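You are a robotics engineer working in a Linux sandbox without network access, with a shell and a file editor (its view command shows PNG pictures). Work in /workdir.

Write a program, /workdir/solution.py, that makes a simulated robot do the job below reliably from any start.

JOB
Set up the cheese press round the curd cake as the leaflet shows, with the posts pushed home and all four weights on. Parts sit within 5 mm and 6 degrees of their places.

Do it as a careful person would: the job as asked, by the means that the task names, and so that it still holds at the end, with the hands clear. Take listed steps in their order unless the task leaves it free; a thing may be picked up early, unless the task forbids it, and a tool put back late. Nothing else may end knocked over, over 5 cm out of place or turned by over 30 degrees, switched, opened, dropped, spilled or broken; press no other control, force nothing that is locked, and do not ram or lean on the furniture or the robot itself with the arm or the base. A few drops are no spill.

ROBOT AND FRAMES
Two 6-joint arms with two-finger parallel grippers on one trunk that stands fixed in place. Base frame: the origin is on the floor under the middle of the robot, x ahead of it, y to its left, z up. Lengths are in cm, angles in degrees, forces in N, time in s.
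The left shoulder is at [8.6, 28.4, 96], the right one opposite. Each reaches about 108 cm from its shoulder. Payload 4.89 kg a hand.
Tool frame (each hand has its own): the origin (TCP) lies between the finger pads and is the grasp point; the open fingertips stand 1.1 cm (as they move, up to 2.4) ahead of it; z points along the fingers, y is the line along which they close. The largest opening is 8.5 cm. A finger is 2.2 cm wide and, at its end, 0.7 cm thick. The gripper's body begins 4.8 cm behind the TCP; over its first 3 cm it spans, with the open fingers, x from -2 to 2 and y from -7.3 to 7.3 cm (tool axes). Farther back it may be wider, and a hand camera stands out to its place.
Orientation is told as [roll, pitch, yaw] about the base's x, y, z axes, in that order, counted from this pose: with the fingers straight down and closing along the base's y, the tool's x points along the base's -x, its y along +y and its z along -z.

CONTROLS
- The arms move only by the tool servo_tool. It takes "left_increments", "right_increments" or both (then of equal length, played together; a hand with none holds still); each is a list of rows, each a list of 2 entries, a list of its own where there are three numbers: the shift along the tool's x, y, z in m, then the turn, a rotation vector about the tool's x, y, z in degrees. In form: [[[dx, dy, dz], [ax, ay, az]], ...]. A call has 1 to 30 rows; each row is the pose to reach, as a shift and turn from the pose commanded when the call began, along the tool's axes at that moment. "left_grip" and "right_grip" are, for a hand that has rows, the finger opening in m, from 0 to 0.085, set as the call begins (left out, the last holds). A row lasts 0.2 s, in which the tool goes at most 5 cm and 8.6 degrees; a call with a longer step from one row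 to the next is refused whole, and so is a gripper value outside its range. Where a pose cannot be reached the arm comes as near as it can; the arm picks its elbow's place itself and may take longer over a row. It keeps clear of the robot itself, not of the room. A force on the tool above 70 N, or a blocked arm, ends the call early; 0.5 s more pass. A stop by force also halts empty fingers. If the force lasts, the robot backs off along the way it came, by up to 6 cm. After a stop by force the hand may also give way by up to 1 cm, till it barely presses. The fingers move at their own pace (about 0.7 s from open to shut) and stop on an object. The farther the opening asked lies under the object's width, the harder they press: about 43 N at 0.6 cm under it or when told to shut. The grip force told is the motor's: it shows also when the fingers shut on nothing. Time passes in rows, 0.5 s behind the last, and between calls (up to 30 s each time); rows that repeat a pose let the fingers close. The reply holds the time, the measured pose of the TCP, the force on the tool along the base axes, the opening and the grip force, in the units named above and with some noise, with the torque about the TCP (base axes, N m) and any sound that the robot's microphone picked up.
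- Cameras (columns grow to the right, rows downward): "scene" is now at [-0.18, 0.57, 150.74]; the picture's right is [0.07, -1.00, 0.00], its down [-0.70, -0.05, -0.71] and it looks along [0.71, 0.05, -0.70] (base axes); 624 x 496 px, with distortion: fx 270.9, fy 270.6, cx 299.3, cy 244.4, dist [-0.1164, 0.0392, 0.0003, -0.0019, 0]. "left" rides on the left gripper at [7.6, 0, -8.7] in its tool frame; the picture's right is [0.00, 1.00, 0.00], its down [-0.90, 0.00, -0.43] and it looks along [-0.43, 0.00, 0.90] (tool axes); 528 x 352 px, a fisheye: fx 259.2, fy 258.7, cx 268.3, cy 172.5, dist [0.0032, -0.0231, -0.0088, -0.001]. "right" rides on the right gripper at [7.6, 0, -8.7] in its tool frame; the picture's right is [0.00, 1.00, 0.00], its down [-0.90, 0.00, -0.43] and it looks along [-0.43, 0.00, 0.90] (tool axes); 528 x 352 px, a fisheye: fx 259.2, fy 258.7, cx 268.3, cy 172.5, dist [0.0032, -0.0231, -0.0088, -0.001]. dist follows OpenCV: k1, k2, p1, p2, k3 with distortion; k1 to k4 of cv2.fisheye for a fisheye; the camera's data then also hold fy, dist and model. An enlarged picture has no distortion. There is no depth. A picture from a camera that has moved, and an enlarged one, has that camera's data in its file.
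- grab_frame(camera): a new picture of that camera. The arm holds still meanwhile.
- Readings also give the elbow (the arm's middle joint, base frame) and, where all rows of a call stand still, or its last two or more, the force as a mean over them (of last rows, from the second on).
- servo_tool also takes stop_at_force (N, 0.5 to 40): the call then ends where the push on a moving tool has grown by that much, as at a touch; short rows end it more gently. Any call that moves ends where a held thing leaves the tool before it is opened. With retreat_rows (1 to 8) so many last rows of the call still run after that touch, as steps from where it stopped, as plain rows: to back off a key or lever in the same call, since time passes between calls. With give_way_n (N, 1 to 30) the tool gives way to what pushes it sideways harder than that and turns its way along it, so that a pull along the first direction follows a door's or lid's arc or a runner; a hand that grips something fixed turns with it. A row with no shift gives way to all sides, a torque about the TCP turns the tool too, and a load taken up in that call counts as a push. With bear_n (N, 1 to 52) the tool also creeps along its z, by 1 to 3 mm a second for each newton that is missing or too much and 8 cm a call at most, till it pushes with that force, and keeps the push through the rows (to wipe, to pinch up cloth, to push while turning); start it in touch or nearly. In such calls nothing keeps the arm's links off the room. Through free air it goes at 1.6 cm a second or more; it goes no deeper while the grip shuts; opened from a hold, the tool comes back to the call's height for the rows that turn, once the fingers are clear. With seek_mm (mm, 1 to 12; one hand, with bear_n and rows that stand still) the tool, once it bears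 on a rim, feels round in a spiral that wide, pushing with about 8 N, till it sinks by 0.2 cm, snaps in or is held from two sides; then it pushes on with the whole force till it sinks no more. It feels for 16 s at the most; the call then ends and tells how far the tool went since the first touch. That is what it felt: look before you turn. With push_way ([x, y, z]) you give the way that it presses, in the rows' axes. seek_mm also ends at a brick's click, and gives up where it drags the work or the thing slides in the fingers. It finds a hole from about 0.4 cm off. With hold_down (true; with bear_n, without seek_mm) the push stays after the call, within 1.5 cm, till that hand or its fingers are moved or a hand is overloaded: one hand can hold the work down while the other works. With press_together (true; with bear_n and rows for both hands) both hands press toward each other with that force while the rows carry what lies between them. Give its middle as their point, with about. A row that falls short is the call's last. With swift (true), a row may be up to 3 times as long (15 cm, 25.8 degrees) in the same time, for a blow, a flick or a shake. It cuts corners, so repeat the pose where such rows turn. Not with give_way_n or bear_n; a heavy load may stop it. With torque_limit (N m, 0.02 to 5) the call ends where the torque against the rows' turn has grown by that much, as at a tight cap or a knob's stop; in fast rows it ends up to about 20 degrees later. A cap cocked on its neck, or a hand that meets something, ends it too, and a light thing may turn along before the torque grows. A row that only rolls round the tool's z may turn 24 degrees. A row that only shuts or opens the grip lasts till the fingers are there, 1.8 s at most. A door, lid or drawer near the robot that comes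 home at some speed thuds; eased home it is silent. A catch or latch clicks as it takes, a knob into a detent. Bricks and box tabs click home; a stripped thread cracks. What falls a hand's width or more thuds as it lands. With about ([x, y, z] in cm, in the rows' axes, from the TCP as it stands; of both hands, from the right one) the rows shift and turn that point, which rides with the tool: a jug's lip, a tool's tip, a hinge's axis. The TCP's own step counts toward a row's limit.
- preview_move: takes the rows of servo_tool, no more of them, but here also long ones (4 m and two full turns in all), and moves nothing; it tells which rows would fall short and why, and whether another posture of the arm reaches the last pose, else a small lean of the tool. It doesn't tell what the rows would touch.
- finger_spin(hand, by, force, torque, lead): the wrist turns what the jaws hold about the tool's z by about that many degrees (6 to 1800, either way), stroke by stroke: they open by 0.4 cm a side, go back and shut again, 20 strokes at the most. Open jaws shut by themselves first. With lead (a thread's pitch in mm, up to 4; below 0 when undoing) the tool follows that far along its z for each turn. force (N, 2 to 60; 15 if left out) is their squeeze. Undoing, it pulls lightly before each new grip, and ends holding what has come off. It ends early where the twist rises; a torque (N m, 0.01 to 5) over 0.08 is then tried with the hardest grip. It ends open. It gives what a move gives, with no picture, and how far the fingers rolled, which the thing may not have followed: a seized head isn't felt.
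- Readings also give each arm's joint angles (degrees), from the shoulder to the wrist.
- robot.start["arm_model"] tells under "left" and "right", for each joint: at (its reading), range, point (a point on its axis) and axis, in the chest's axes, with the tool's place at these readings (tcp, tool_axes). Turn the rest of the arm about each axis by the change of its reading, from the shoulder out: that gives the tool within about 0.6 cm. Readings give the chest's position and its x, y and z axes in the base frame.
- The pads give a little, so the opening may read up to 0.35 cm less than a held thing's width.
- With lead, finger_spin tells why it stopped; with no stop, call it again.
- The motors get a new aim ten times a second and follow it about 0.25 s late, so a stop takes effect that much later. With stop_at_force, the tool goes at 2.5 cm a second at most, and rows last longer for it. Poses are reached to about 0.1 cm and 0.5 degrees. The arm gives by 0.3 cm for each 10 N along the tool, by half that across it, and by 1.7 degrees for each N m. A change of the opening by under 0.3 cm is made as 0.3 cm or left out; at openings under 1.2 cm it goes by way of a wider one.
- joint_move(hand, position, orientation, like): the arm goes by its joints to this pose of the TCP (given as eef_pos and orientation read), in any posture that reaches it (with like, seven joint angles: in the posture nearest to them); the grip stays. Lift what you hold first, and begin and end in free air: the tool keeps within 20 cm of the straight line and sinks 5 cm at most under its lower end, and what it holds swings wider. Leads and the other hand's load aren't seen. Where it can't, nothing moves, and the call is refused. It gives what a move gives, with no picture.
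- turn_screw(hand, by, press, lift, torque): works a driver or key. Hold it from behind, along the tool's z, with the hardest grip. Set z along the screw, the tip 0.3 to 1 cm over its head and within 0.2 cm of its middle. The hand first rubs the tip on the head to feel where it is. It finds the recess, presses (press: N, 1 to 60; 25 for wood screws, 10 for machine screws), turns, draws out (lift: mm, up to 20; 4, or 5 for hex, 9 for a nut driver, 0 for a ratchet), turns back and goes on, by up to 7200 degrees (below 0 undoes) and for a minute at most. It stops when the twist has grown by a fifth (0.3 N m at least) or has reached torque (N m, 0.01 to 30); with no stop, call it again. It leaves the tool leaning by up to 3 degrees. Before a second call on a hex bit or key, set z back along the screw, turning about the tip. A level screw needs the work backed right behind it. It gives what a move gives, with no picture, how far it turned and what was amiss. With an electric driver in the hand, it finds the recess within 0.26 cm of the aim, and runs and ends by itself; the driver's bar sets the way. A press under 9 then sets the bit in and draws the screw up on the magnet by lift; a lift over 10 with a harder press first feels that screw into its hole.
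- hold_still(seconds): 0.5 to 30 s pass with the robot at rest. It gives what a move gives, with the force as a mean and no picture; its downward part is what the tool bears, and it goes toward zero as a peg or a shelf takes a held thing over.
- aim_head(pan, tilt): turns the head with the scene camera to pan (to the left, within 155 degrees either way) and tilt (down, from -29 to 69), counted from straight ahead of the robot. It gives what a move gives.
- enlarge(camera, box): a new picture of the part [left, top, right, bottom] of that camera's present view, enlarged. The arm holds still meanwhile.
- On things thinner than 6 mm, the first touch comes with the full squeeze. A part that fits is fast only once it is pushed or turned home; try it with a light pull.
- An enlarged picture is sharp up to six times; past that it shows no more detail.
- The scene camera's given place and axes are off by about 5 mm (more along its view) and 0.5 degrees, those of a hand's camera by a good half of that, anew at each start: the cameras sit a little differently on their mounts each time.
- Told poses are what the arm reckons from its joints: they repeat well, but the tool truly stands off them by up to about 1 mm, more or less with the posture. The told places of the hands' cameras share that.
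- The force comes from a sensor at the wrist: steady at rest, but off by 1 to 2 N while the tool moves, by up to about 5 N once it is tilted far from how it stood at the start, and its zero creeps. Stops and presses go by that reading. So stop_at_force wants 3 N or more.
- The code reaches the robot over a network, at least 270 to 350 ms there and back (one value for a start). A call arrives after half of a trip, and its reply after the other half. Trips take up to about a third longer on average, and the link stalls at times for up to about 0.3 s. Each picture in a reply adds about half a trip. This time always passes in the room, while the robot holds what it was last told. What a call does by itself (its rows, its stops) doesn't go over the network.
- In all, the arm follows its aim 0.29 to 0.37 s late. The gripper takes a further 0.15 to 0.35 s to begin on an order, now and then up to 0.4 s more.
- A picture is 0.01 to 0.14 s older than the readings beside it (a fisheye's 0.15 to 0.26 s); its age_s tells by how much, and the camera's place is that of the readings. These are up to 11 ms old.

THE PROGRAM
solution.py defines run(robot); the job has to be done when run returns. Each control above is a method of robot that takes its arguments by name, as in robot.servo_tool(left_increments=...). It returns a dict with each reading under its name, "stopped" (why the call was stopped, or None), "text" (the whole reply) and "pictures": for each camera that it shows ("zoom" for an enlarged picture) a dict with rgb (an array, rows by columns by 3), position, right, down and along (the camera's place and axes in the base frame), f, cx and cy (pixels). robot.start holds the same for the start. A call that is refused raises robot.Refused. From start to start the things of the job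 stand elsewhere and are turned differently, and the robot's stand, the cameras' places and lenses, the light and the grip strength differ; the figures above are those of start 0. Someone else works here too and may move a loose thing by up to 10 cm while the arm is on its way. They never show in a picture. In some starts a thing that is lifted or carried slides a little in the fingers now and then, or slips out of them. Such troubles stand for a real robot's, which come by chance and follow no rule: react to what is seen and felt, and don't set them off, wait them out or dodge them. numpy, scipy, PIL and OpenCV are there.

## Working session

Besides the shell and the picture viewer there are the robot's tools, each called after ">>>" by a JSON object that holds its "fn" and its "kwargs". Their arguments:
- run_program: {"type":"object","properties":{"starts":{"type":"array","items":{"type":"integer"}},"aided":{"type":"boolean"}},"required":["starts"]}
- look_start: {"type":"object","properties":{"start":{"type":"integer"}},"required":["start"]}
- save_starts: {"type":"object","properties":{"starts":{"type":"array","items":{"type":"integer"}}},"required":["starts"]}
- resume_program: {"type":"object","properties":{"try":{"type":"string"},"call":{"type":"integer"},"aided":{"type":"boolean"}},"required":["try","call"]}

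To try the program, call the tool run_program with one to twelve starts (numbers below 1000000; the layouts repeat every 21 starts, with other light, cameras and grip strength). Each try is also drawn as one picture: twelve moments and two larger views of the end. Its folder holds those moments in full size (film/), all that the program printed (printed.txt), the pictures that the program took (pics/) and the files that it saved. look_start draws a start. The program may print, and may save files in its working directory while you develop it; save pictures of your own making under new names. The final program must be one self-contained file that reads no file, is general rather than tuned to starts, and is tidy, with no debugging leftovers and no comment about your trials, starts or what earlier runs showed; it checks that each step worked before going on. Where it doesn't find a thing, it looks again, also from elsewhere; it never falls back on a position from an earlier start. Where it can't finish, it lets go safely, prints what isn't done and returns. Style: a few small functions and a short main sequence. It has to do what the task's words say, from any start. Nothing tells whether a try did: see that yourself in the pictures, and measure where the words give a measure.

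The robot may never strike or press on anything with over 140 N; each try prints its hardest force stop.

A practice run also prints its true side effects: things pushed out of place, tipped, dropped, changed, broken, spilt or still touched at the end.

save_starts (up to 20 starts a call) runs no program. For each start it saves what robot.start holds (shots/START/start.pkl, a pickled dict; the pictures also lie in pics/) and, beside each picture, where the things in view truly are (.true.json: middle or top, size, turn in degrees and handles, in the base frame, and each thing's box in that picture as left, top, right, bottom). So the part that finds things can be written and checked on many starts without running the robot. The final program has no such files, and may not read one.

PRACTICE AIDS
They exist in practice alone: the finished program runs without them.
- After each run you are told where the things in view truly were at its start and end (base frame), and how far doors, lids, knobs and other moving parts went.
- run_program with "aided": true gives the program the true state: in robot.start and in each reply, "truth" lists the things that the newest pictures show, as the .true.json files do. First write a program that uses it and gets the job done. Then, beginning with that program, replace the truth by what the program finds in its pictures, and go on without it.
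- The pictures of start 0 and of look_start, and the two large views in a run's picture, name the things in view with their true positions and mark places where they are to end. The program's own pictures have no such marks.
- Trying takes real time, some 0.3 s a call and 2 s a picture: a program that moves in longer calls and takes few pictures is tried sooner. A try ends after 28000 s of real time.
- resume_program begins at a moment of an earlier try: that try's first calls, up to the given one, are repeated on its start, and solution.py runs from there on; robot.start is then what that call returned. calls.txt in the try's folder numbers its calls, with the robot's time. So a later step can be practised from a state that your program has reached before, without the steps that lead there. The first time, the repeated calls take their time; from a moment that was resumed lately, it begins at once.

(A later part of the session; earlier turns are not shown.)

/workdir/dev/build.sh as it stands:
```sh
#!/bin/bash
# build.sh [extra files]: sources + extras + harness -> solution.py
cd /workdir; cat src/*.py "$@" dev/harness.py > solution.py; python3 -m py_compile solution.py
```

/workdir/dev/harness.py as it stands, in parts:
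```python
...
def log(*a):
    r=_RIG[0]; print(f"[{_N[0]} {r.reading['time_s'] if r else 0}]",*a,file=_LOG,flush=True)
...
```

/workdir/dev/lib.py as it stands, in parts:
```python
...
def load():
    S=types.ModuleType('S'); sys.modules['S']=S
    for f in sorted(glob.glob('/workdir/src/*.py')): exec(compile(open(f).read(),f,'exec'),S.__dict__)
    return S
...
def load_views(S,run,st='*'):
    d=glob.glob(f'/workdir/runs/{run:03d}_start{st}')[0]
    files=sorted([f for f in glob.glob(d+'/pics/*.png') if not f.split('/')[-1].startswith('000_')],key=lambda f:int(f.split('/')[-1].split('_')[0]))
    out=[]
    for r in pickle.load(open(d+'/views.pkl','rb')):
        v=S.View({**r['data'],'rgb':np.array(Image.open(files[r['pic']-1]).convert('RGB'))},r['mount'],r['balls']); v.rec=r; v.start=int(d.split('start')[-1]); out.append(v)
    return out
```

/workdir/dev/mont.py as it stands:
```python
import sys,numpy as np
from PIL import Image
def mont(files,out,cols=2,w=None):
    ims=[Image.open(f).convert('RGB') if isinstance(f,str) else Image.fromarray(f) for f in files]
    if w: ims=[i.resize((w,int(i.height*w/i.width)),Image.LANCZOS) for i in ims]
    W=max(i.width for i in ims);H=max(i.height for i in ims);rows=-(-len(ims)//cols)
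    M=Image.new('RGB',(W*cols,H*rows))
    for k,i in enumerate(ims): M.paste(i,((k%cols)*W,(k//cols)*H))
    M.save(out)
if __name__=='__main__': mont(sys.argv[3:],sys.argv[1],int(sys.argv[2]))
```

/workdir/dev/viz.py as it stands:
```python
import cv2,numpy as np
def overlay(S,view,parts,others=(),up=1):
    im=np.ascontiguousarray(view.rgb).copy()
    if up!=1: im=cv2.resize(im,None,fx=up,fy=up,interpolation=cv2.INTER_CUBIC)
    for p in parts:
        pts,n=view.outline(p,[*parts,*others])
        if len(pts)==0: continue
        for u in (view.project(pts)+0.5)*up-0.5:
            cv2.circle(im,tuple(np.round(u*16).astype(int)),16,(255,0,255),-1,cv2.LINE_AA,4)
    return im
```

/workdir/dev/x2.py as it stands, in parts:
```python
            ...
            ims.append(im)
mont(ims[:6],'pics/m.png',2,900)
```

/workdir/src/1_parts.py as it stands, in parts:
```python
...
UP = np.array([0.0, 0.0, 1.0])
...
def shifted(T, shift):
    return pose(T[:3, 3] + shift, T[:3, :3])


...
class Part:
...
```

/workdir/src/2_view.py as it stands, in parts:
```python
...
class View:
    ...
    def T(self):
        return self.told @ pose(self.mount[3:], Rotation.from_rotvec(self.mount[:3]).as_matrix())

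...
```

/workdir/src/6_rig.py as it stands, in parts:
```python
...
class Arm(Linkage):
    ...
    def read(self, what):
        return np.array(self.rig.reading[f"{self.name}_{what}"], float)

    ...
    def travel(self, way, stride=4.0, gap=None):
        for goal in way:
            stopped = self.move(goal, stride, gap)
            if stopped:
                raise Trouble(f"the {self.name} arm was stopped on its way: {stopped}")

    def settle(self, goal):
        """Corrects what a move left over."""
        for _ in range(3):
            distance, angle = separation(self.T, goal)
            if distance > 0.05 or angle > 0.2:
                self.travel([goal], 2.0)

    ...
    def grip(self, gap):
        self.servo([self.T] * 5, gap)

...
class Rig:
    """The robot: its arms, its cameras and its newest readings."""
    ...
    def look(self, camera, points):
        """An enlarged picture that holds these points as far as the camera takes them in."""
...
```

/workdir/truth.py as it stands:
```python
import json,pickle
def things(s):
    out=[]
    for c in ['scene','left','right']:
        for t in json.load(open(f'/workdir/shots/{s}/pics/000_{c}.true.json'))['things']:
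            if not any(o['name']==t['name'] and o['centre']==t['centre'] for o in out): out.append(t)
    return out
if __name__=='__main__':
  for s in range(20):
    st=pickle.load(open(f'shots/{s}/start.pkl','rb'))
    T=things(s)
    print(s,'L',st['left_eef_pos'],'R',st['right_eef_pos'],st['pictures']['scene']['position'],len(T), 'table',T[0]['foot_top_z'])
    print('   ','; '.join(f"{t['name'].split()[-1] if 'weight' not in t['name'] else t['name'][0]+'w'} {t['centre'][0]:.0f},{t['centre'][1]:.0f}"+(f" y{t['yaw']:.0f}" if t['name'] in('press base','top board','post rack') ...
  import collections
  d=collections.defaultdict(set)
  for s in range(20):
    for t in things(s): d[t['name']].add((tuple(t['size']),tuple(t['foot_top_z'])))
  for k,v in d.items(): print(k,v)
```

View /workdir/runs/007_start1/film.png

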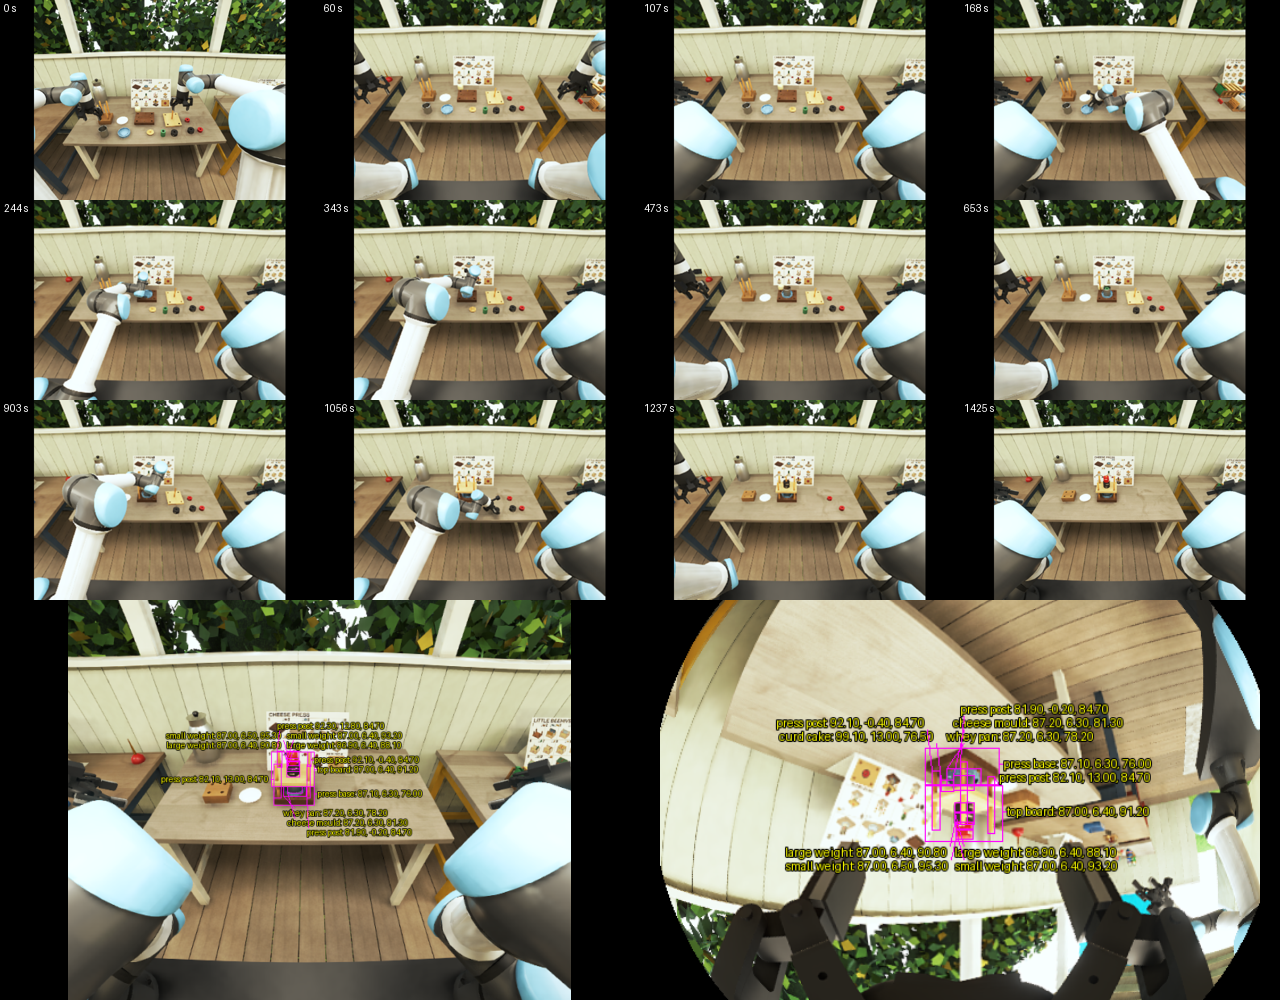

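```bash
cd /workdir; ls runs/007_start1 | head -20; grep -v '   \.\|   look' runs/007_start1/log.txt | cut -c1-260 | head -60
```

```text
calls.txt
film
film.png
log.txt
pics
printed.txt
solution.py
views.pkl
[35 107.5] table 73.88509084020829 [array([ 0.14,  0.38, -0.08, -0.18,  0.09,  0.24]), array([-0.3 ,  0.06, -0.25,  0.17, -0.13, -0.03]), array([ 0.03,  0.07, -0.21,  0.3 ,  0.17,  0.22])]
[35 107.5] base[87.11  6.33 73.89] ev99 err[ 0.01  0.03 -0.06]; rack[86.47 42.09 73.89] ev97; board[ 85.86 -18.85  73.89] ev99 err[ 0.06  0.05 -0.11]; pan[70.56 22.62 73.89] ev94 err[-0.04  0.12 -0.13]; block[68.19 -9.18 73.89] ev98 err[-0.01  0.02 -0.11]; sma
[35 107.5] STEP ('pan', 3.2, 4.1, 'base') right 38.99999999999997 6.420070077870133
[40 155.6] close_look pan [ 0.03 -0.08  0.  ] pan ev90 err[-0.02  0.04 -0.13]
[45 164.5] close_look pan [-0.01  0.02  0.01] pan ev79 err[-0.03  0.06 -0.11]
[54 177.8] press pan [0.09 0.14 0.1 ] lean [0.54 0.24] [[0.91, 233.0], [0.82, 193.0], [0.99, 275.0]] pan ev90 err[-0.02  0.03 -0.06]
[54 177.8] off (np.float64(1.3234243814201008), np.float64(0.6020533620511347))
[60 183.7] press pan [ 0.02 -0.02 -0.04] lean [ 0.31 -0.02] [[0.96, 234.0], [0.83, 192.0], [1.0, 276.0]] pan ev92 err[-0.01 -0.02 -0.02]
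[60 183.7] off (np.float64(0.04760438819801368), np.float64(0.3632097177146811))
[61 189.8] lowered [ 0.   -0.    0.03]
[66 195.2] press pan [ 0.    0.02 -0.01] lean [0.   0.14] [[0.95, 246.0], [0.95, 187.0], [0.99, 296.0]] pan ev95 err[ 0.01  0.02 -0.05]
[66 195.2] SEATED pan [0.01 0.01 0.02] 0.13655364843389858
[71 218.8] STEP ('curd', 3.9, 5.2, 'pan') left 38.99999999999997 5.922460867261866
[75 230.5] close_look curd [-0.05  0.06  0.01] curd ev81 err[0.01 0.19 0.05]
[80 239.4] close_look curd [0.02 0.03 0.02] curd ev77 err[0.03 0.22 0.07]
[89 252.1] press curd [-0.08 -0.07  0.49] lean [1.1  2.16] [[0.94, 50.0], [0.31, 48.0], [0.0, 0.0]] curd ev59 err[-12.08  -6.71   7.61]
[89 252.1] off (np.float64(1.6724060923839794), np.float64(2.435685463228928))
[95 257.8] press curd [0.15 0.01 0.01] lean [ 0.13 -0.32] [[0.85, 53.0], [0.52, 46.0], [0.0, 0.0]] curd ev65 err[-11.81  -6.72   5.99]
[95 257.8] off (np.float64(0.1832972503551251), np.float64(0.3792206337301216))
[101 263.5] press curd [ 0.03 -0.03  0.08] lean [0.43 0.19] [[0.85, 54.0], [0.48, 46.0], [0.0, 0.0]] curd ev62 err[-11.88  -6.75   6.05]
[101 263.5] off (np.float64(0.16154434452396876), np.float64(0.4756998704749153))
[104 272.6] lowered [-0.03  0.01 -0.16]
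[109 277.6] press curd [ 0.22  0.24 -0.54] lean [ 2.18 -0.95] [[0.59, 64.0], [0.18, 60.0], [0.0, 0.0]] curd ev38 err[-11.7   -6.47   3.15]
[109 277.6] SEATED curd [ 0.19  0.25 -0.7 ] 2.3810218301601584
[113 292.7] STEP ('mould', 3.55, 8.9, 'pan') left 39.0 4.760503898895492
[117 302.3] close_look mould [ 0.02  0.02 -0.03] mould ev92 err[-0.05  0.15 -0.09]
[122 311.3] close_look mould [-0.01  0.01 -0.  ] mould ev92 err[-0.06  0.17 -0.1 ]
[131 325.3] press mould [-0.07 -0.13  0.09] lean [ 0.63 -0.34] [[0.9, 181.0], [0.99, 110.0], [0.0, 0.0]] mould ev90 err[-0.04  0.02  0.03]
[131 325.3] off (np.float64(1.1573942744260364), np.float64(0.8469801223317817))
[137 331.1] press mould [0.   0.02 0.02] lean [ 0.12 -0.37] [[0.94, 183.0], [0.98, 103.0], [0.0, 0.0]] mould ev92 err[0.03 0.06 0.03]
[137 331.1] off (np.float64(0.07547773002172667), np.float64(0.39215645561338686))
[143 336.8] press mould [-0.   -0.02  0.02] lean [-0.06 -0.61] [[0.92, 180.0], [0.98, 102.0], [0.0, 0.0]] mould ev93 err[-0.05 -0.03  0.01]
[143 336.8] off (np.float64(0.05865251291509116), np.float64(0.6149029846578346))
[148 355.4] lowered [-0.04  0.08  0.12]
[153 360.9] press mould [ 0.   -0.06 -0.14] lean [0.45 0.71] [[1.0, 151.0], [0.97, 170.0], [0.71, 17.0]] mould ev93 err[ 0.   -0.01 -0.06]
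[153 360.9] SEATED mould [-0.04  0.02 -0.01] 0.8430732613732916
[157 375.4] STEP ('follower', 8.9, 11.05, 'mould') right 31.99999999999997 11.15919499554791
[162 392.4] close_look follower [ 0.03 -0.07  0.01] follower ev77 err[ 0.   -0.07 -0.11]
[167 401.4] close_look follower [0.   0.01 0.01] follower ev79 err[ 0.   -0.06 -0.1 ]
[177 415.5] press follower [ 0.01  0.11 -0.  ] lean [-0.77  0.04] [[0.92, 108.0], [0.96, 82.0], [0.91, 94.0]] follower ev89 err[-0.03  0.06  0.03]
[177 415.5] off (np.float64(1.2328325805777065), np.float64(0.7798912816073931))
[183 421.4] press follower [ 0.06  0.02 -0.01] lean [-0.23  0.1 ] [[0.94, 108.0], [0.98, 82.0], [0.96, 94.0]] follower ev93 err[ 0.08 -0.02 -0.06]
[183 421.4] off (np.float64(0.0825067941850649), np.float64(0.2768311994564411))
[189 427.2] press follower [-0.03 -0.01  0.01] lean [ 0.36 -0.26] [[0.94, 108.0], [0.95, 82.0], [0.91, 94.0]] follower ev89 err[ 0.06  0.04 -0.03]
[189 427.2] off (np.float64(0.03695259807566232), np.float64(0.4683589569454139))
[190 435.2] lowered [ 0.04  0.01 -0.14]
[195 440.5] press follower [ 0.08  0.09 -0.07] lean [ 1.98 -1.11] [[0.55, 60.0], [0.59, 90.0], [0.41, 76.0]] follower ev51 err[0.11 0.11 4.74]
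[195 440.5] SEATED follower [ 0.12  0.11 -0.21] 2.2749009704535115
[200 463.2] STEP ('block', 10.1, 12.5, 'follower') left 39.0 4.696614508808702
[205 480.2] close_look block [ 0.04  0.04 -0.  ] block ev88 err[ 0.03  0.06 -0.12]
[210 489.1] close_look block [ 0.05 -0.01 -0.02] block ev88 err[ 0.08  0.05 -0.14]
[219 502.3] press block [0.02 0.11 0.1 ] lean [-0.04 -0.37] [[0.99, 96.0], [0.98, 93.0], [0.98, 42.0]] block ev94 err[ 0.04 -0.   -0.02]
[219 502.3] off (np.float64(1.2281641194087543), np.float64(0.47442608069039544))
[225 508.1] press block [-0.01 -0.01 -0.02] lean [-0.14 -0.11] [[1.0, 97.0], [0.99, 94.0], [1.0, 43.0]] block ev93 err[0.03 0.05 0.04]
[225 508.1] off (np.float64(0.04278868288091784), np.float64(0.31431036686718705))
[226 516.4] lowered [-0.   -0.06 -0.2 ]
[231 521.6] press block [-0.01 -0.05  0.09] lean [-0.23  1.76] [[0.67, 104.0], [0.28, 116.0], [0.6, 147.0]] block ev51 err[0.05 0.14 4.84]
[231 521.6] SEATED block [-0.01 -0.11 -0.11] 1.7771063253014745
[236 544.0] STEP ('post', 0.8, 3.2, 'base') left 39.00000000000003 4.082171069036679
[241 560.1] close_look post [0.02 0.01 0.  ] post ev67 err[-0.02  0.08 -0.11]
```

```bash
cd /workdir && L=runs/007_start1/log.txt; awk -F'[[ ]' '$2>=76 && $2<=86' $L | cut -c1-240; echo ...;  awk -F'[[ ]' '$2>=245 && $2<=290' $L | grep -v '   look' | cut -c1-300; grep 'SEATED\|lowered\|END' $L | tail -20; sed -n '80,84p' runs/007_start1/calls.txt | cut -c1-300
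```

```text
[76 232.2]    . l 2 [99.16, 13.69, 85.19] [0.2, 38.9, -162.1] F [1.3, -0.3, -1.3] gap 7.32 0.0  
[77 233.6]    . l 2 [99.14, 13.57, 85.18] [-0.2, 39.5, -162.3] F [1.1, -0.3, -1.8] gap 7.32 0.1  
[78 234.9]    . l 2 [99.18, 13.65, 85.16] [0.1, 39.1, -161.7] F [0.7, -0.5, -0.8] gap 7.32 0.1  
[79 239.4]    . l 18 [99.11, 13.69, 78.21] [0.1, 39.1, -161.7] F [1.2, -0.4, -1.2] gap 7.32 0.1 {'stop_at_force': 6} 
[80 239.4]    look 23 left close_look<take 192
[80 239.4] close_look curd [0.02 0.03 0.02] curd ev77 err[0.03 0.22 0.07]
[81 241.2]    . l 2 [99.17, 13.68, 78.1] [0.1, 39.1, -162.2] F [1.0, 0.0, -1.2] gap 7.32 0.0  
[82 242.5]    . l 2 [99.17, 13.68, 78.21] [0.3, 39.6, -161.5] F [1.1, -0.5, -1.3] gap 7.32 0.0  
[83 243.8]    . l 2 [99.1, 13.62, 78.11] [0.1, 39.1, -162.2] F [1.2, -0.4, -0.9] gap 7.32 0.0  
[84 246.6]    . l 5 [99.1, 13.61, 78.15] [0.1, 39.1, -162.1] F [0.96, -0.26, -1.0] gap 5.4 0.4 {'left_grip': 0.05399999999999999} ['stopped in row 5 (left hand): the held thing left the tool; the commanded pose is now the measured one']
[85 249.5]    . l 10 [99.12, 13.62, 85.16] [0.1, 39.1, -162.1] F [1.3, -0.2, -0.9] gap 5.4 0.0  
[86 252.1]    . l 8 [86.53, 6.18, 85.1] [0.2, 38.7, -169.1] F [1.0, -0.6, -1.5] gap 5.4 0.1  
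...
[245 569.0]    . l 18 [82.79, 45.32, 91.91] [-0.1, 38.8, 152.1] F [0.5, -0.3, -1.6] gap 3.12 0.0 {'stop_at_force': 6} 
[246 569.0] close_look post [ 0.03 -0.01  0.  ] post ev75 err[ 0.01  0.08 -0.11]
[247 570.8]    . l 2 [82.78, 45.29, 91.79] [-0.1, 38.8, 152.1] F [0.5, -0.7, -1.7] gap 3.12 0.1  
[248 572.1]    . l 2 [82.76, 45.32, 91.87] [0.2, 39.3, 152.7] F [0.8, 0.3, -1.7] gap 3.12 0.1  
[249 573.5]    . l 2 [82.76, 45.32, 91.86] [0.2, 39.3, 152.2] F [0.4, 0.2, -1.3] gap 3.12 0.0  
[250 576.0]    . l 5 [82.76, 45.31, 91.86] [-0.4, 39.0, 151.8] F [0.7, -0.48, -1.47] gap 1.4 16.5 {'left_grip': 0.006999999999999999} 
[251 578.9]    . l 10 [82.79, 45.26, 98.84] [-0.4, 39.0, 151.8] F [0.3, -0.3, -2.5] gap 1.4 16.8  
[252 580.5]    . l 3 [78.04, 42.53, 98.58] [0.0, 39.0, 148.6] F [0.8, -0.9, -1.6] gap 1.4 16.2  
[253 584.3]    . l 14 [91.73, 13.37, 96.24] [-0.2, 39.5, 131.0] F [-0.6, -0.2, -1.9] gap 1.4 16.4  
[256 584.3] press post [-0.15 -0.06  0.03] lean [0.19 0.23] [[1.0, 48.0], [1.0, 55.0], [0.98, 62.0]] post ev89 err[-0.   -0.02 -0.04]
[256 584.3] off (np.float64(1.2205091185943167), np.float64(0.30325071655385616))
[257 587.2]    . l 2 [91.83, 13.41, 95.12] [-0.3, 39.5, 131.0] F [0.4, 0.2, -1.7] gap 1.4 16.6  
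[258 588.5]    . l 2 [91.83, 13.37, 95.02] [-0.2, 39.5, 131.0] F [-0.9, -0.3, -2.0] gap 1.4 16.0  
[259 589.9]    . l 2 [91.77, 13.38, 95.05] [-0.7, 39.1, 130.7] F [-1.0, -0.2, -2.1] gap 1.4 16.9  
[262 589.9] press post [-0.   -0.04 -0.03] lean [ 0.16 -0.16] [[0.98, 48.0], [0.98, 51.0], [0.97, 62.0]] post ev91 err[-0.06  0.05 -0.07]
[262 589.9] off (np.float64(0.09281457850973877), np.float64(0.23470474909998407))
[263 592.8]    . l 2 [91.77, 13.38, 95.05] [-1.2, 39.4, 129.9] F [-0.7, -0.4, -2.0] gap 1.4 16.5  
[264 594.1]    . l 2 [91.87, 13.42, 95.02] [-0.2, 39.5, 131.0] F [-0.6, -0.5, -2.4] gap 1.4 16.0  
[265 595.5]    . l 2 [91.76, 13.39, 95.13] [-0.7, 39.1, 130.7] F [0.2, -0.2, -2.3] gap 1.4 16.3  
[268 595.5] press post [ 0.07  0.01 -0.03] lean [-0.04 -0.23] [[1.0, 48.0], [1.0, 51.0], [0.97, 62.0]] post ev90 err[-0.03  0.06 -0.12]
[268 595.5] off (np.float64(0.07569560251122187), np.float64(0.23699786689751612))
[269 598.4]    . l 2 [91.79, 13.4, 95.02] [-0.7, 39.1, 130.7] F [0.2, -0.5, -2.5] gap 1.4 16.5  
[270 599.7]    . l 2 [91.78, 13.37, 95.14] [-0.2, 39.5, 131.0] F [0.0, 0.0, -2.3] gap 1.4 17.0  
[271 601.0]    . l 2 [91.78, 13.36, 95.02] [-0.7, 39.1, 130.7] F [-0.3, 0.1, -2.4] gap 1.4 16.8  
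[272 607.5]    . l 28 [91.74, 13.37, 92.2] [-0.7, 39.2, 130.7] F [-0.3, -0.1, -0.7] gap 1.4 16.6 {'stop_at_force': 5} ["stopped in row 28 (left hand): the force on the tool changed by as much as was asked; the commanded pose now lies on the row's line, as far along as the tool got"]
[272 607.5] lowered [-0.02  0.02  0.3 ]
[273 610.2]    . l 12 [91.74, 13.37, 92.19] [-0.7, 39.2, 130.7] F [0.1, -0.3, -0.1] gap 1.4 16.1 {'stop_at_force': 10} ["stopped in row 10 (left hand): the force on the tool changed by as much as was asked; the commanded pose now lies on the row's line, as far along as the tool got"]
[274 611.8]    . l 3 [91.74, 13.37, 92.2] [-0.6, 39.2, 130.7] F [-0.06, -0.4, -0.66] gap 1.4 16.3  
[274 611.8] pushed [-0.02  0.02  0.29]
[275 614.5]    . l 12 [91.74, 13.37, 92.19] [-0.7, 39.2, 130.7] F [-0.6, -0.1, -0.1] gap 1.4 16.7 {'stop_at_force': 10} ["stopped in row 10 (left hand): the force on the tool changed by as much as was asked; the commanded pose now lies on the row's line, as far along as the tool got"]
[276 616.1]    . l 3 [91.75, 13.38, 92.19] [-0.6, 39.2, 130.7] F [-0.27, -0.07, -0.46] gap 1.4 16.6  
[276 616.1] pushed [-0.02  0.02  0.29]
[277 619.0]    . l 12 [91.83, 13.37, 92.18] [-0.5, 39.2, 130.8] F [-0.8, 0.0, 0.3] gap 1.4 16.7 {'stop_at_force': 10} ["stopped in row 11 (left hand): the force on the tool changed by as much as was asked; the commanded pose now lies on the row's line, as far along as the tool got"]
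[278 620.6]    . l 3 [91.82, 13.31, 92.18] [-0.7, 39.0, 130.7] F [-0.56, 0.62, 0.25] gap 1.4 16.5  
[278 620.6] pushed [ 0.04 -0.01  0.28]
[279 622.9]    . l 5 [91.82, 13.3, 92.08] [-0.7, 39.0, 130.7] F [-0.14, 0.23, -1.02] gap 2.41 0.1 {'left_grip': 0.024} 
[280 625.8]    . l 10 [91.81, 13.3, 99.11] [-0.7, 39.0, 130.7] F [-0.3, -0.4, -2.7] gap 2.41 0.1  
[283 625.8] press post [-0.03  0.02  0.1 ] lean [0.2  0.01] [[0.92, 48.0], [0.9, 51.0], [0.99, 86.0]] post ev88 err[0.03 0.05 0.04]
[283 625.8] SEATED post [0.01 0.02 0.39] 0.19783193222799247
[284 632.1]    . l 19 [44.01, 48.16, 111.69] [0.4, 0.4, 170.2] F [-0.4, 0.7, -0.7] gap 2.41 0.2  
[285 635.1]    . l 5 [44.03, 48.16, 111.69] [0.1, 0.3, 170.2] F [-0.7, 0.62, -0.25] gap 8.52 0.1 {'left_grip': 0.085} 
[286 640.0]    . l 20 [43.97, 48.0, 112.01] [-0.1, 0.2, 44.7] F [-0.1, 0.0, -0.7] gap 8.52 0.0  
[287 644.9]    . l 20 [43.98, 48.0, 112.01] [-0.1, 0.2, -80.1] F [0.1, 0.2, 0.0] gap 8.52 0.0  
[288 648.0]    . l 11 [44.02, 48.02, 112.0] [0.2, -45.1, -44.4] F [-0.4, -0.1, -2.7] gap 8.52 0.1  
[288 648.0] STEP ('post', 0.8, 3.2, 'base') left 39.0 3.8298368545346846
[289 652.9]    . l 17 [44.0, 47.95, 111.95] [0.0, -0.2, 49.3] F [-0.6, 0.0, -0.4] gap 8.52 0.1  
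[290 658.0]    . l 21 [43.99, 47.99, 112.0] [0.2, -0.2, 179.3] F [0.1, 0.3, -0.3] gap 8.52 0.1  
[231 521.6] SEATED block [-0.01 -0.11 -0.11] 1.7771063253014745
[272 607.5] lowered [-0.02  0.02  0.3 ]
[283 625.8] SEATED post [0.01 0.02 0.39] 0.19783193222799247
[325 715.7] lowered [-0.08 -0.07  0.32]
[336 734.1] SEATED post [0.05 0.01 0.36] 0.10472324781135961
[372 813.1] lowered [ 0.07 -0.04  0.31]
[383 831.2] SEATED post [-0.01  0.02  0.38] 0.17751315727818578
[423 912.1] lowered [-0.07 -0.07  0.27]
[434 930.1] SEATED post [-0.04 -0.07  0.38] 0.17906492987158837
[472 1008.2] lowered [-0.08  0.07 -0.2 ]
[477 1013.5] SEATED board [-0.19  0.1  -0.26] 0.9229666895365326
[520 1112.6] lowered [-0.02 -0.01 -0.08]
[525 1119.0] SEATED large weight [ 0.16 -0.2  -0.09] 1.488257519861564
[566 1217.2] lowered [ 0.03  0.05 -0.16]
[571 1223.0] SEATED large weight [ 0.31  0.08 -0.4 ] 1.9678054609666962
[603 1304.5] lowered [-0.02 -0.09 -0.21]
[608 1310.0] SEATED small weight [-0.12 -0.07 -0.25] 2.6188487332066352
[647 1396.8] lowered [ 0.02  0.   -0.17]
[652 1402.0] SEATED small weight [ 0.03 -0.05 -0.31] 3.5660979197709066
[657 1425.1] END cpu 83.82300914800001
80 239.7 s enlarge
81 241.2 s servo_tool
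82 242.5 s servo_tool
83 243.8 s servo_tool
84 246.6 s servo_tool
```

```bash
cd /workdir && cat > dev/show.py <<'EOF'
from lib import *
# show.py run start idx... : views with the program's belief drawn in
S=load(); vs=load_views(S,int(sys.argv[1]),sys.argv[2]); ims=[]
for i in map(int,sys.argv[3:]):
    v=vs[i]; ps=[S.Part(k,T) for k,T in (v.rec.get('after') or v.rec['parts'] or [])]
    im=overlay(S,v,ps); cv2.putText(im,f"{i} {v.rec['camera']} {v.rec['tag'][:30]}",(5,18),0,.55,(255,255,0),2); ims.append(im)
mont(ims,'pics/m.png',min(3,len(ims)),480)
EOF
grep '   look' runs/007_start1/log.txt | sed -n '22,30p' | cut -c1-100; python3 dev/show.py 7 1 22 23 24 25 26 27
```

```text
[66 195.2]    look 21 scene look_at_press<put 1661
[75 230.5]    look 22 left close_look<take 397
[80 239.4]    look 23 left close_look<take 192
[87 252.1]    look 24 left look_at_press<put 185
[88 252.1]    look 25 right look_at_press<put 1386
[89 252.1]    look 26 scene look_at_press<put 1658
[93 257.8]    look 27 left look_at_press<put 185
[94 257.8]    look 28 right look_at_press<put 1386
[95 257.8]    look 29 scene look_at_press<put 1659
```

View /workdir/pics/m.png

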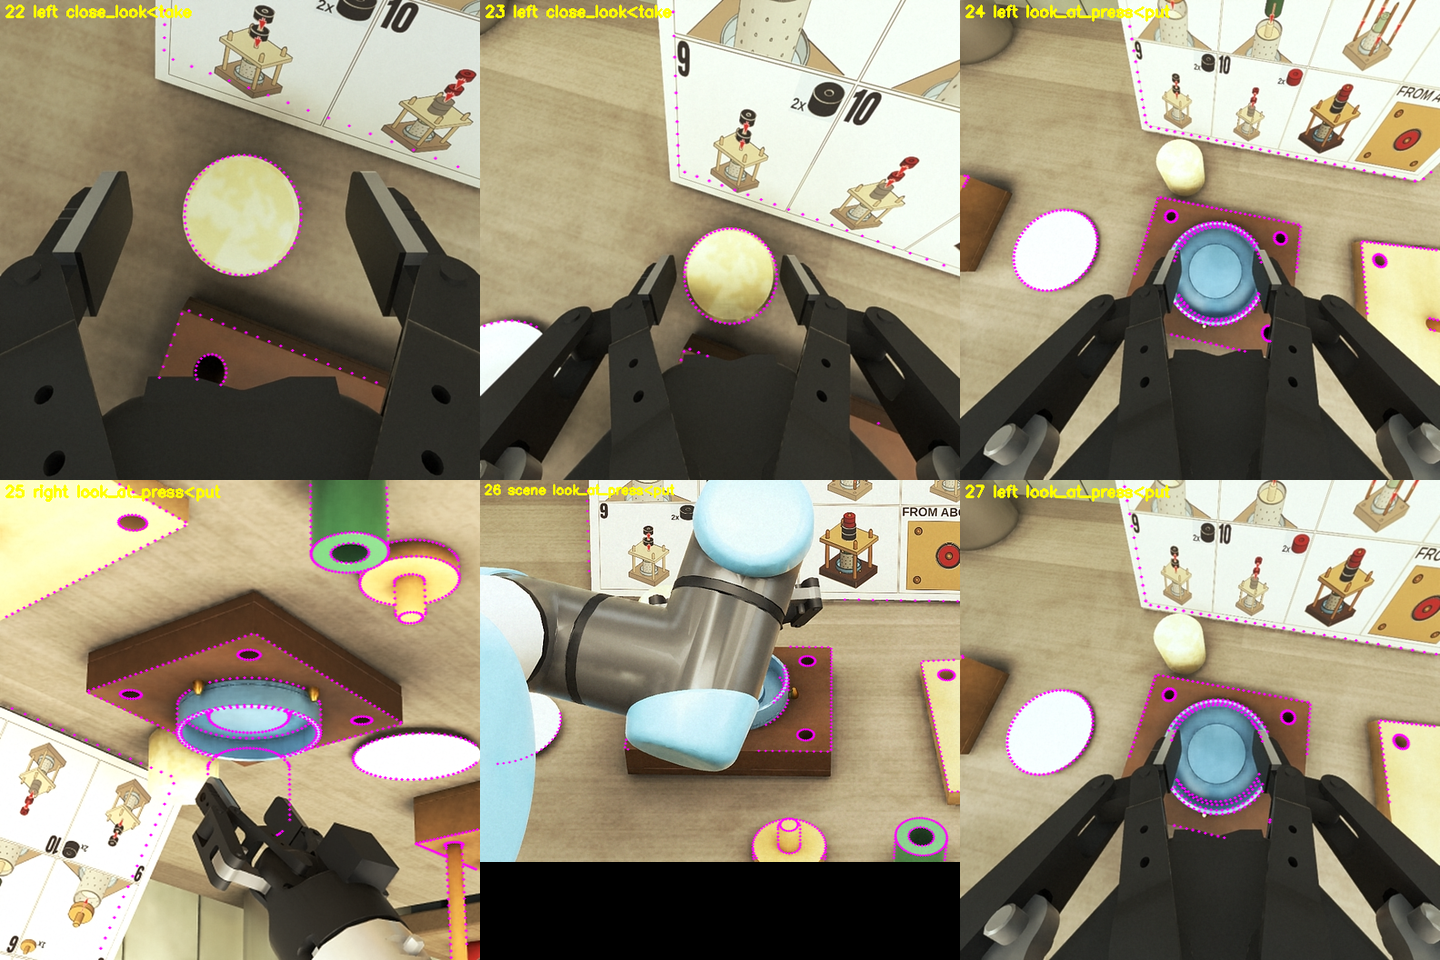

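```bash
cd /workdir && grep "_grip'" runs/007_start1/log.txt | grep -v "0.085}" | sed 's/.*gap/gap/' | awk '$3>1' | cut -c1-60
cat > dev/resume.py <<'EOF'
def resumed(robot, s):
    import pickle
    st=pickle.load(open(f'/workdir/shots/{s}/start.pkl','rb'))
    class R:
        start={**st,**{k:v for k,v in robot.start.items() if k!='pictures'}}
        def __getattr__(self,n): return getattr(robot,n)
    return Rig(R())
EOF
python3 -c "
import sys,pickle; sys.path.insert(0,'dev')
from lib import *
st=start(1); d={'arm_model':st['arm_model'],'pictures':{c:{k:(v.tolist() if hasattr(v,'tolist') else v) for k,v in p.items() if k!='rgb'} for c,p in st['pictures'].items()}}
open('dev/resume.py','w').write('_ST='+repr(d)+'''
def resumed(robot):
    for c,p in _ST['pictures'].items(): p['rgb']=np.zeros((496,624,3) if c=='scene' else (352,528,3),np.uint8)
    class R:
        start={**_ST,**{k:v for k,v in robot.start.items() if k!='pictures'}}
        def __getattr__(self,n): return getattr(robot,n)
    return Rig(R())
''')"
cat > dev/e2.py <<'EOF'
def run(robot):
    rig=resumed(robot); arm=rig.arms[0]; p=arm.T[:3,3]
    box=list(itertools.product(*zip(p-6,p+6)))
    for g in (6.1,5.8,5.5,5.2,4.9):
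        arm.grip(g); rig.look('left',box)
        log([t for t in rig.reading['truth'] if 'cake' in t['name']])
        if arm.read('gripper_force')>2: break
    arm.travel([shifted(arm.T,3*UP)],1.0); rig.look('left',box); rig.look('right',box)
    log([t for t in rig.reading['truth'] if 'cake' in t['name']])
    arm.travel([shifted(arm.T,-3*UP)],0.5); arm.grip(7.3); arm.travel([shifted(arm.T,8*UP)],1.0)
EOF
dev/build.sh dev/resume.py dev/e2.py
```

```text
gap 0.29 18.9 {'right_grip': 0.0} 
gap 6.64 19.0 {'left_grip': 0.0602} 
gap 1.76 16.6 {'right_grip': 0.0108} 
gap 3.8 18.2 {'left_grip': 0.0328} 
gap 1.4 16.5 {'left_grip': 0.006999999999999999} 
gap 1.4 17.1 {'left_grip': 0.006999999999999999} 
gap 1.4 17.1 {'left_grip': 0.006999999999999999} 
gap 1.36 16.6 {'left_grip': 0.006999999999999999} 
gap 1.27 18.8 {'right_grip': 0.005} 
gap 5.6 21.6 {'left_grip': 0.048799999999999996} 
gap 5.56 21.4 {'left_grip': 0.048799999999999996} 
gap 4.52 18.2 {'right_grip': 0.0388} 
gap 4.6 23.5 {'right_grip': 0.0388} 
```

>>> {"fn": "resume_program", "kwargs": {"try": "runs/007_start1", "call": 83, "aided": true}}

```text
start 1: the program ran to its end; ended at 268 s after 16 calls; force stops 0; side effects: none; picture: runs/008_start1/film.png
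truly, at the start (base frame, cm): press base middle [87.1, 6.3, 76.0], turned 89.0 degrees; whey pan middle [70.6, 22.5, 75.0], turned 12.0 degrees; curd cake middle [99.6, 13.6, 76.5], turned 77.0 degrees; cheese mould middle [68.9, 38.4, 77.7], turned 103.0 degrees; follower middle [70.8, 1.1, 75.8], turned -93.0 degrees; pusher block middle [68.2, -9.2, 76.5], turned 2.0 degrees; top board middle [85.8, -18.9, 80.1], turned 4.0 degrees; large weight middle [69.1, -18.5, 75.4], turned 57.0 degrees; large weight middle [71.2, -32.9, 75.4], turned -98.0 degrees; small weight middle [71.7, -41.2, 75.0], turned 127.0 degrees; small weight middle [84.3, -33.0, 75.0], turned 57.0 degrees; press post middle [83.4, 44.9, 84.4], turned -88.0 degrees; press post middle [89.4, 45.1, 84.4], turned -88.0 degrees; press post middle [83.6, 38.9, 84.4], turned -88.0 degrees; press post middle [89.6, 39.1, 84.4], turned -88.0 degrees; post rack middle [86.5, 42.0, 76.2], turned -88.0 degrees
truly, at the end (base frame, cm): press base middle [87.1, 6.3, 76.0], turned 89.0 degrees; whey pan middle [87.1, 6.3, 78.2], turned -2.0 degrees; curd cake middle [99.7, 13.7, 76.5], turned 74.0 degrees; cheese mould middle [68.9, 38.4, 77.7], turned 103.0 degrees; follower middle [70.8, 1.1, 75.8], turned -93.0 degrees; pusher block middle [68.2, -9.2, 76.5], turned 2.0 degrees; top board middle [85.8, -18.9, 80.1], turned 4.0 degrees; large weight middle [69.1, -18.5, 75.4], turned 57.0 degrees; large weight middle [71.2, -32.9, 75.4], turned -98.0 degrees; small weight middle [71.7, -41.2, 75.0], turned 127.0 degrees; small weight middle [84.3, -33.0, 75.0], turned 57.0 degrees; press post middle [83.4, 44.9, 84.4], turned -88.0 degrees; press post middle [89.4, 45.1, 84.4], turned -88.0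 degrees; press post middle [83.6, 38.9, 84.4], turned -88.0 degrees; leaflet middle [115.2, 0.3, 87.3], turned -91.0 degrees; curd saucer middle [86.0, 27.0, 74.3], turned -90.0 degrees
```

```bash
cd /workdir && cut -c1-250 runs/008_start1/log.txt; ls runs/008_start1/pics; python3 dev/mont.py pics/m.png 3 $(ls runs/008_start1/pics/*zoom*.png | tail -3)
```

```text
[1 246.4]    . l 5 [99.09, 13.6, 78.09] [0.1, 39.1, -162.2] F [0.91, -0.24, -1.02] gap 6.12 0.2 {'left_grip': 0.061} 
[2 246.4]    look 0 left run<run 186
[2 246.4] [{'name': 'curd cake', 'centre': [99.6, 13.6, 76.5], 'size': [5.6, 5.6, 5.0], 'yaw': 77.0, 'tilt': 0, 'foot_top_z': [74.0, 79.0]}]
[3 248.7]    . l 5 [99.09, 13.6, 78.09] [0.1, 39.1, -162.2] F [0.95, -0.22, -1.05] gap 5.84 0.1 {'left_grip': 0.057999999999999996} 
[4 248.7]    look 1 left run<run 186
[4 248.7] [{'name': 'curd cake', 'centre': [99.6, 13.6, 76.5], 'size': [5.6, 5.6, 5.0], 'yaw': 77.0, 'tilt': 0, 'foot_top_z': [74.0, 79.0]}]
[5 251.1]    . l 5 [99.09, 13.59, 78.09] [0.1, 39.1, -162.2] F [1.01, -0.49, -1.01] gap 5.53 0.4 {'left_grip': 0.055} 
[6 251.1]    look 2 left run<run 186
[6 251.1] [{'name': 'curd cake', 'centre': [99.6, 13.7, 76.5], 'size': [5.6, 5.6, 5.0], 'yaw': 77.0, 'tilt': 0, 'foot_top_z': [74.0, 79.0]}]
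[7 253.7]    . l 5 [99.08, 13.6, 78.12] [0.1, 39.1, -162.2] F [0.77, -0.01, -0.59] gap 5.2 1.7 {'left_grip': 0.052000000000000005} 
[8 253.7]    look 3 left run<run 186
[8 253.7] [{'name': 'curd cake', 'centre': [99.6, 13.7, 76.5], 'size': [5.6, 5.6, 5.0], 'yaw': 77.0, 'tilt': 0, 'foot_top_z': [74.0, 79.0]}]
[9 256.2]    . l 5 [99.06, 13.6, 78.08] [0.1, 39.1, -162.2] F [0.82, -0.01, -0.57] gap 5.08 3.7 {'left_grip': 0.049} ['stopped in row 5 (left hand): the held thing left the tool; the commanded pose is now the measured one']
[10 256.2]    look 4 left run<run 186
[10 256.2] [{'name': 'curd cake', 'centre': [99.7, 13.7, 76.5], 'size': [5.6, 5.6, 5.0], 'yaw': 77.0, 'tilt': 0, 'foot_top_z': [74.0, 79.0]}]
[11 259.3]    . l 5 [99.09, 13.6, 81.07] [0.1, 39.1, -162.2] F [0.8, -1.0, -2.8] gap 4.91 1.4  
[12 259.3]    look 5 left run<run 219
[13 259.3]    look 6 right run<run 1395
[13 259.3] [{'name': 'curd cake', 'centre': [99.7, 13.7, 78.5], 'size': [5.6, 5.6, 5.0], 'yaw': 74.0, 'tilt': 1, 'foot_top_z': [76.0, 81.1]}]
[14 262.9]    . l 9 [99.09, 13.58, 78.31] [0.1, 39.2, -162.1] F [0.8, 0.1, 1.5] gap 5.01 2.8  
[15 265.2]    . l 5 [99.07, 13.57, 78.1] [0.1, 39.2, -162.1] F [1.1, -0.58, -0.63] gap 7.28 0.0 {'left_grip': 0.073} 
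[16 268.3]    . l 11 [99.07, 13.58, 86.09] [0.1, 39.2, -162.1] F [1.4, 0.2, -2.0] gap 7.28 0.0  
[16 268.3] END cpu 0.12620593000000002
108_zoom.json
108_zoom.png
110_zoom.json
110_zoom.png
112_zoom.json
112_zoom.png
114_zoom.json
114_zoom.png
116_zoom.json
116_zoom.png
119_zoom.json
119_zoom.png
120_zoom.json
120_zoom.png
```

View /workdir/pics/m.png

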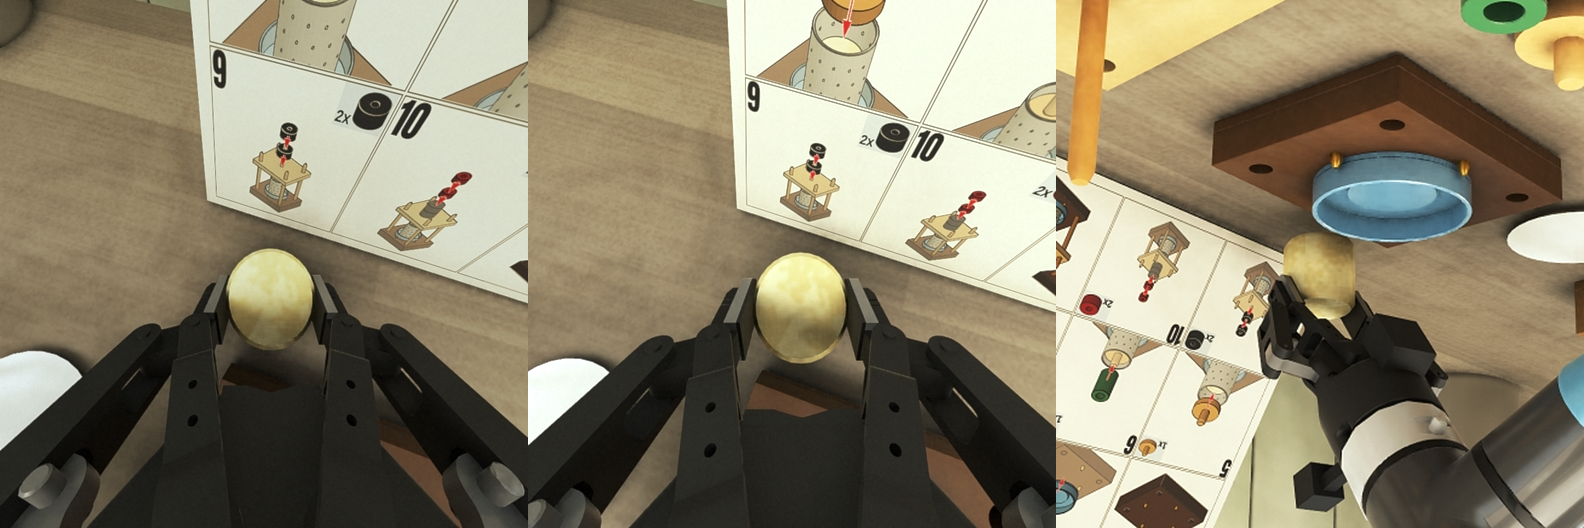

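```bash
cd /workdir && cat > dev/e2.py <<'EOF'
def run(robot):
    rig=resumed(robot); arm=rig.arms[0]; p=arm.T[:3,3]; T0=arm.T
    box=list(itertools.product(*zip(p-[3,3,4],p+[3,3,1])))
    def tr(): log([(t['centre'],t['size'],t['tilt']) for t in rig.reading['truth'] if 'cake' in t['name']])
    rig.look('left',box)
    for g in (4.8,4.5,4.2,3.9,3.0):
        arm.grip(g); arm.grip(g); tr()
        arm.travel([shifted(arm.T,3*UP)],.5); rig.look('left',np.array(box)+3*UP); tr()
        arm.travel([shifted(arm.T,[-5,3,3]),arm.T],3); rig.look('right',box); tr()
        z=[t['centre'][2] for t in rig.reading['truth'] if 'cake' in t['name']][0]
        arm.travel([shifted(arm.T,-(z-76.5)*UP)],0.5); arm.grip(7.3); arm.settle(T0); rig.look('left',box); tr()
    arm.travel([shifted(arm.T,8*UP)],1.0)
EOF
dev/build.sh dev/resume.py dev/e2.py
```

```text
(no output)
```

>>> {"fn": "resume_program", "kwargs": {"try": "runs/007_start1", "call": 83, "aided": true}}

```text
start 1: the program ran to its end; ended at 353 s after 64 calls; force stops 0; side effects: press curd broken; picture: runs/009_start1/film.png
truly, at the start (base frame, cm): press base middle [87.1, 6.3, 76.0], turned 89.0 degrees; whey pan middle [70.6, 22.5, 75.0], turned 12.0 degrees; curd cake middle [99.6, 13.6, 76.5], turned 77.0 degrees; cheese mould middle [68.9, 38.4, 77.7], turned 103.0 degrees; follower middle [70.8, 1.1, 75.8], turned -93.0 degrees; pusher block middle [68.2, -9.2, 76.5], turned 2.0 degrees; top board middle [85.8, -18.9, 80.1], turned 4.0 degrees; large weight middle [69.1, -18.5, 75.4], turned 57.0 degrees; large weight middle [71.2, -32.9, 75.4], turned -98.0 degrees; small weight middle [71.7, -41.2, 75.0], turned 127.0 degrees; small weight middle [84.3, -33.0, 75.0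], turned 57.0 degrees; press post middle [83.4, 44.9, 84.4], turned -88.0 degrees; press post middle [89.4, 45.1, 84.4], turned -88.0 degrees; press post middle [83.6, 38.9, 84.4], turned -88.0 degrees; press post middle [89.6, 39.1, 84.4], turned -88.0 degrees; post rack middle [86.5, 42.0, 76.2], turned -88.0 degrees
truly, at the end (base frame, cm): press base middle [87.1, 6.3, 76.0], turned 89.0 degrees; whey pan middle [87.1, 6.3, 78.2], turned -2.0 degrees; curd cake middle [100.4, 14.0, 76.5], turned 74.0 degrees; cheese mould middle [68.9, 38.4, 77.7], turned 103.0 degrees; follower middle [70.8, 1.1, 75.8], turned -93.0 degrees; pusher block middle [68.2, -9.2, 76.5], turned 2.0 degrees; top board middle [85.8, -18.9, 80.1], turned 4.0 degrees; large weight middle [69.1, -18.5, 75.4], turned 57.0 degrees; large weight middle [71.2, -32.9, 75.4], turned -98.0 degrees; small weight middle [71.7, -41.2, 75.0], turned 127.0 degrees; small weight middle [84.3, -33.0, 75.0], turned 57.0 degrees; press post middle [83.4, 44.9, 84.4], turned -88.0 degrees; press post middle [89.4, 45.1, 84.4], turned -88.0 degrees; press post middle [83.6, 38.9, 84.4], turned -88.0 degrees; leaflet middle [115.2, 0.3, 87.3], turned -91.0 degrees; curd saucer middle [86.0, 27.0, 74.3], turned -90.0 degrees
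```

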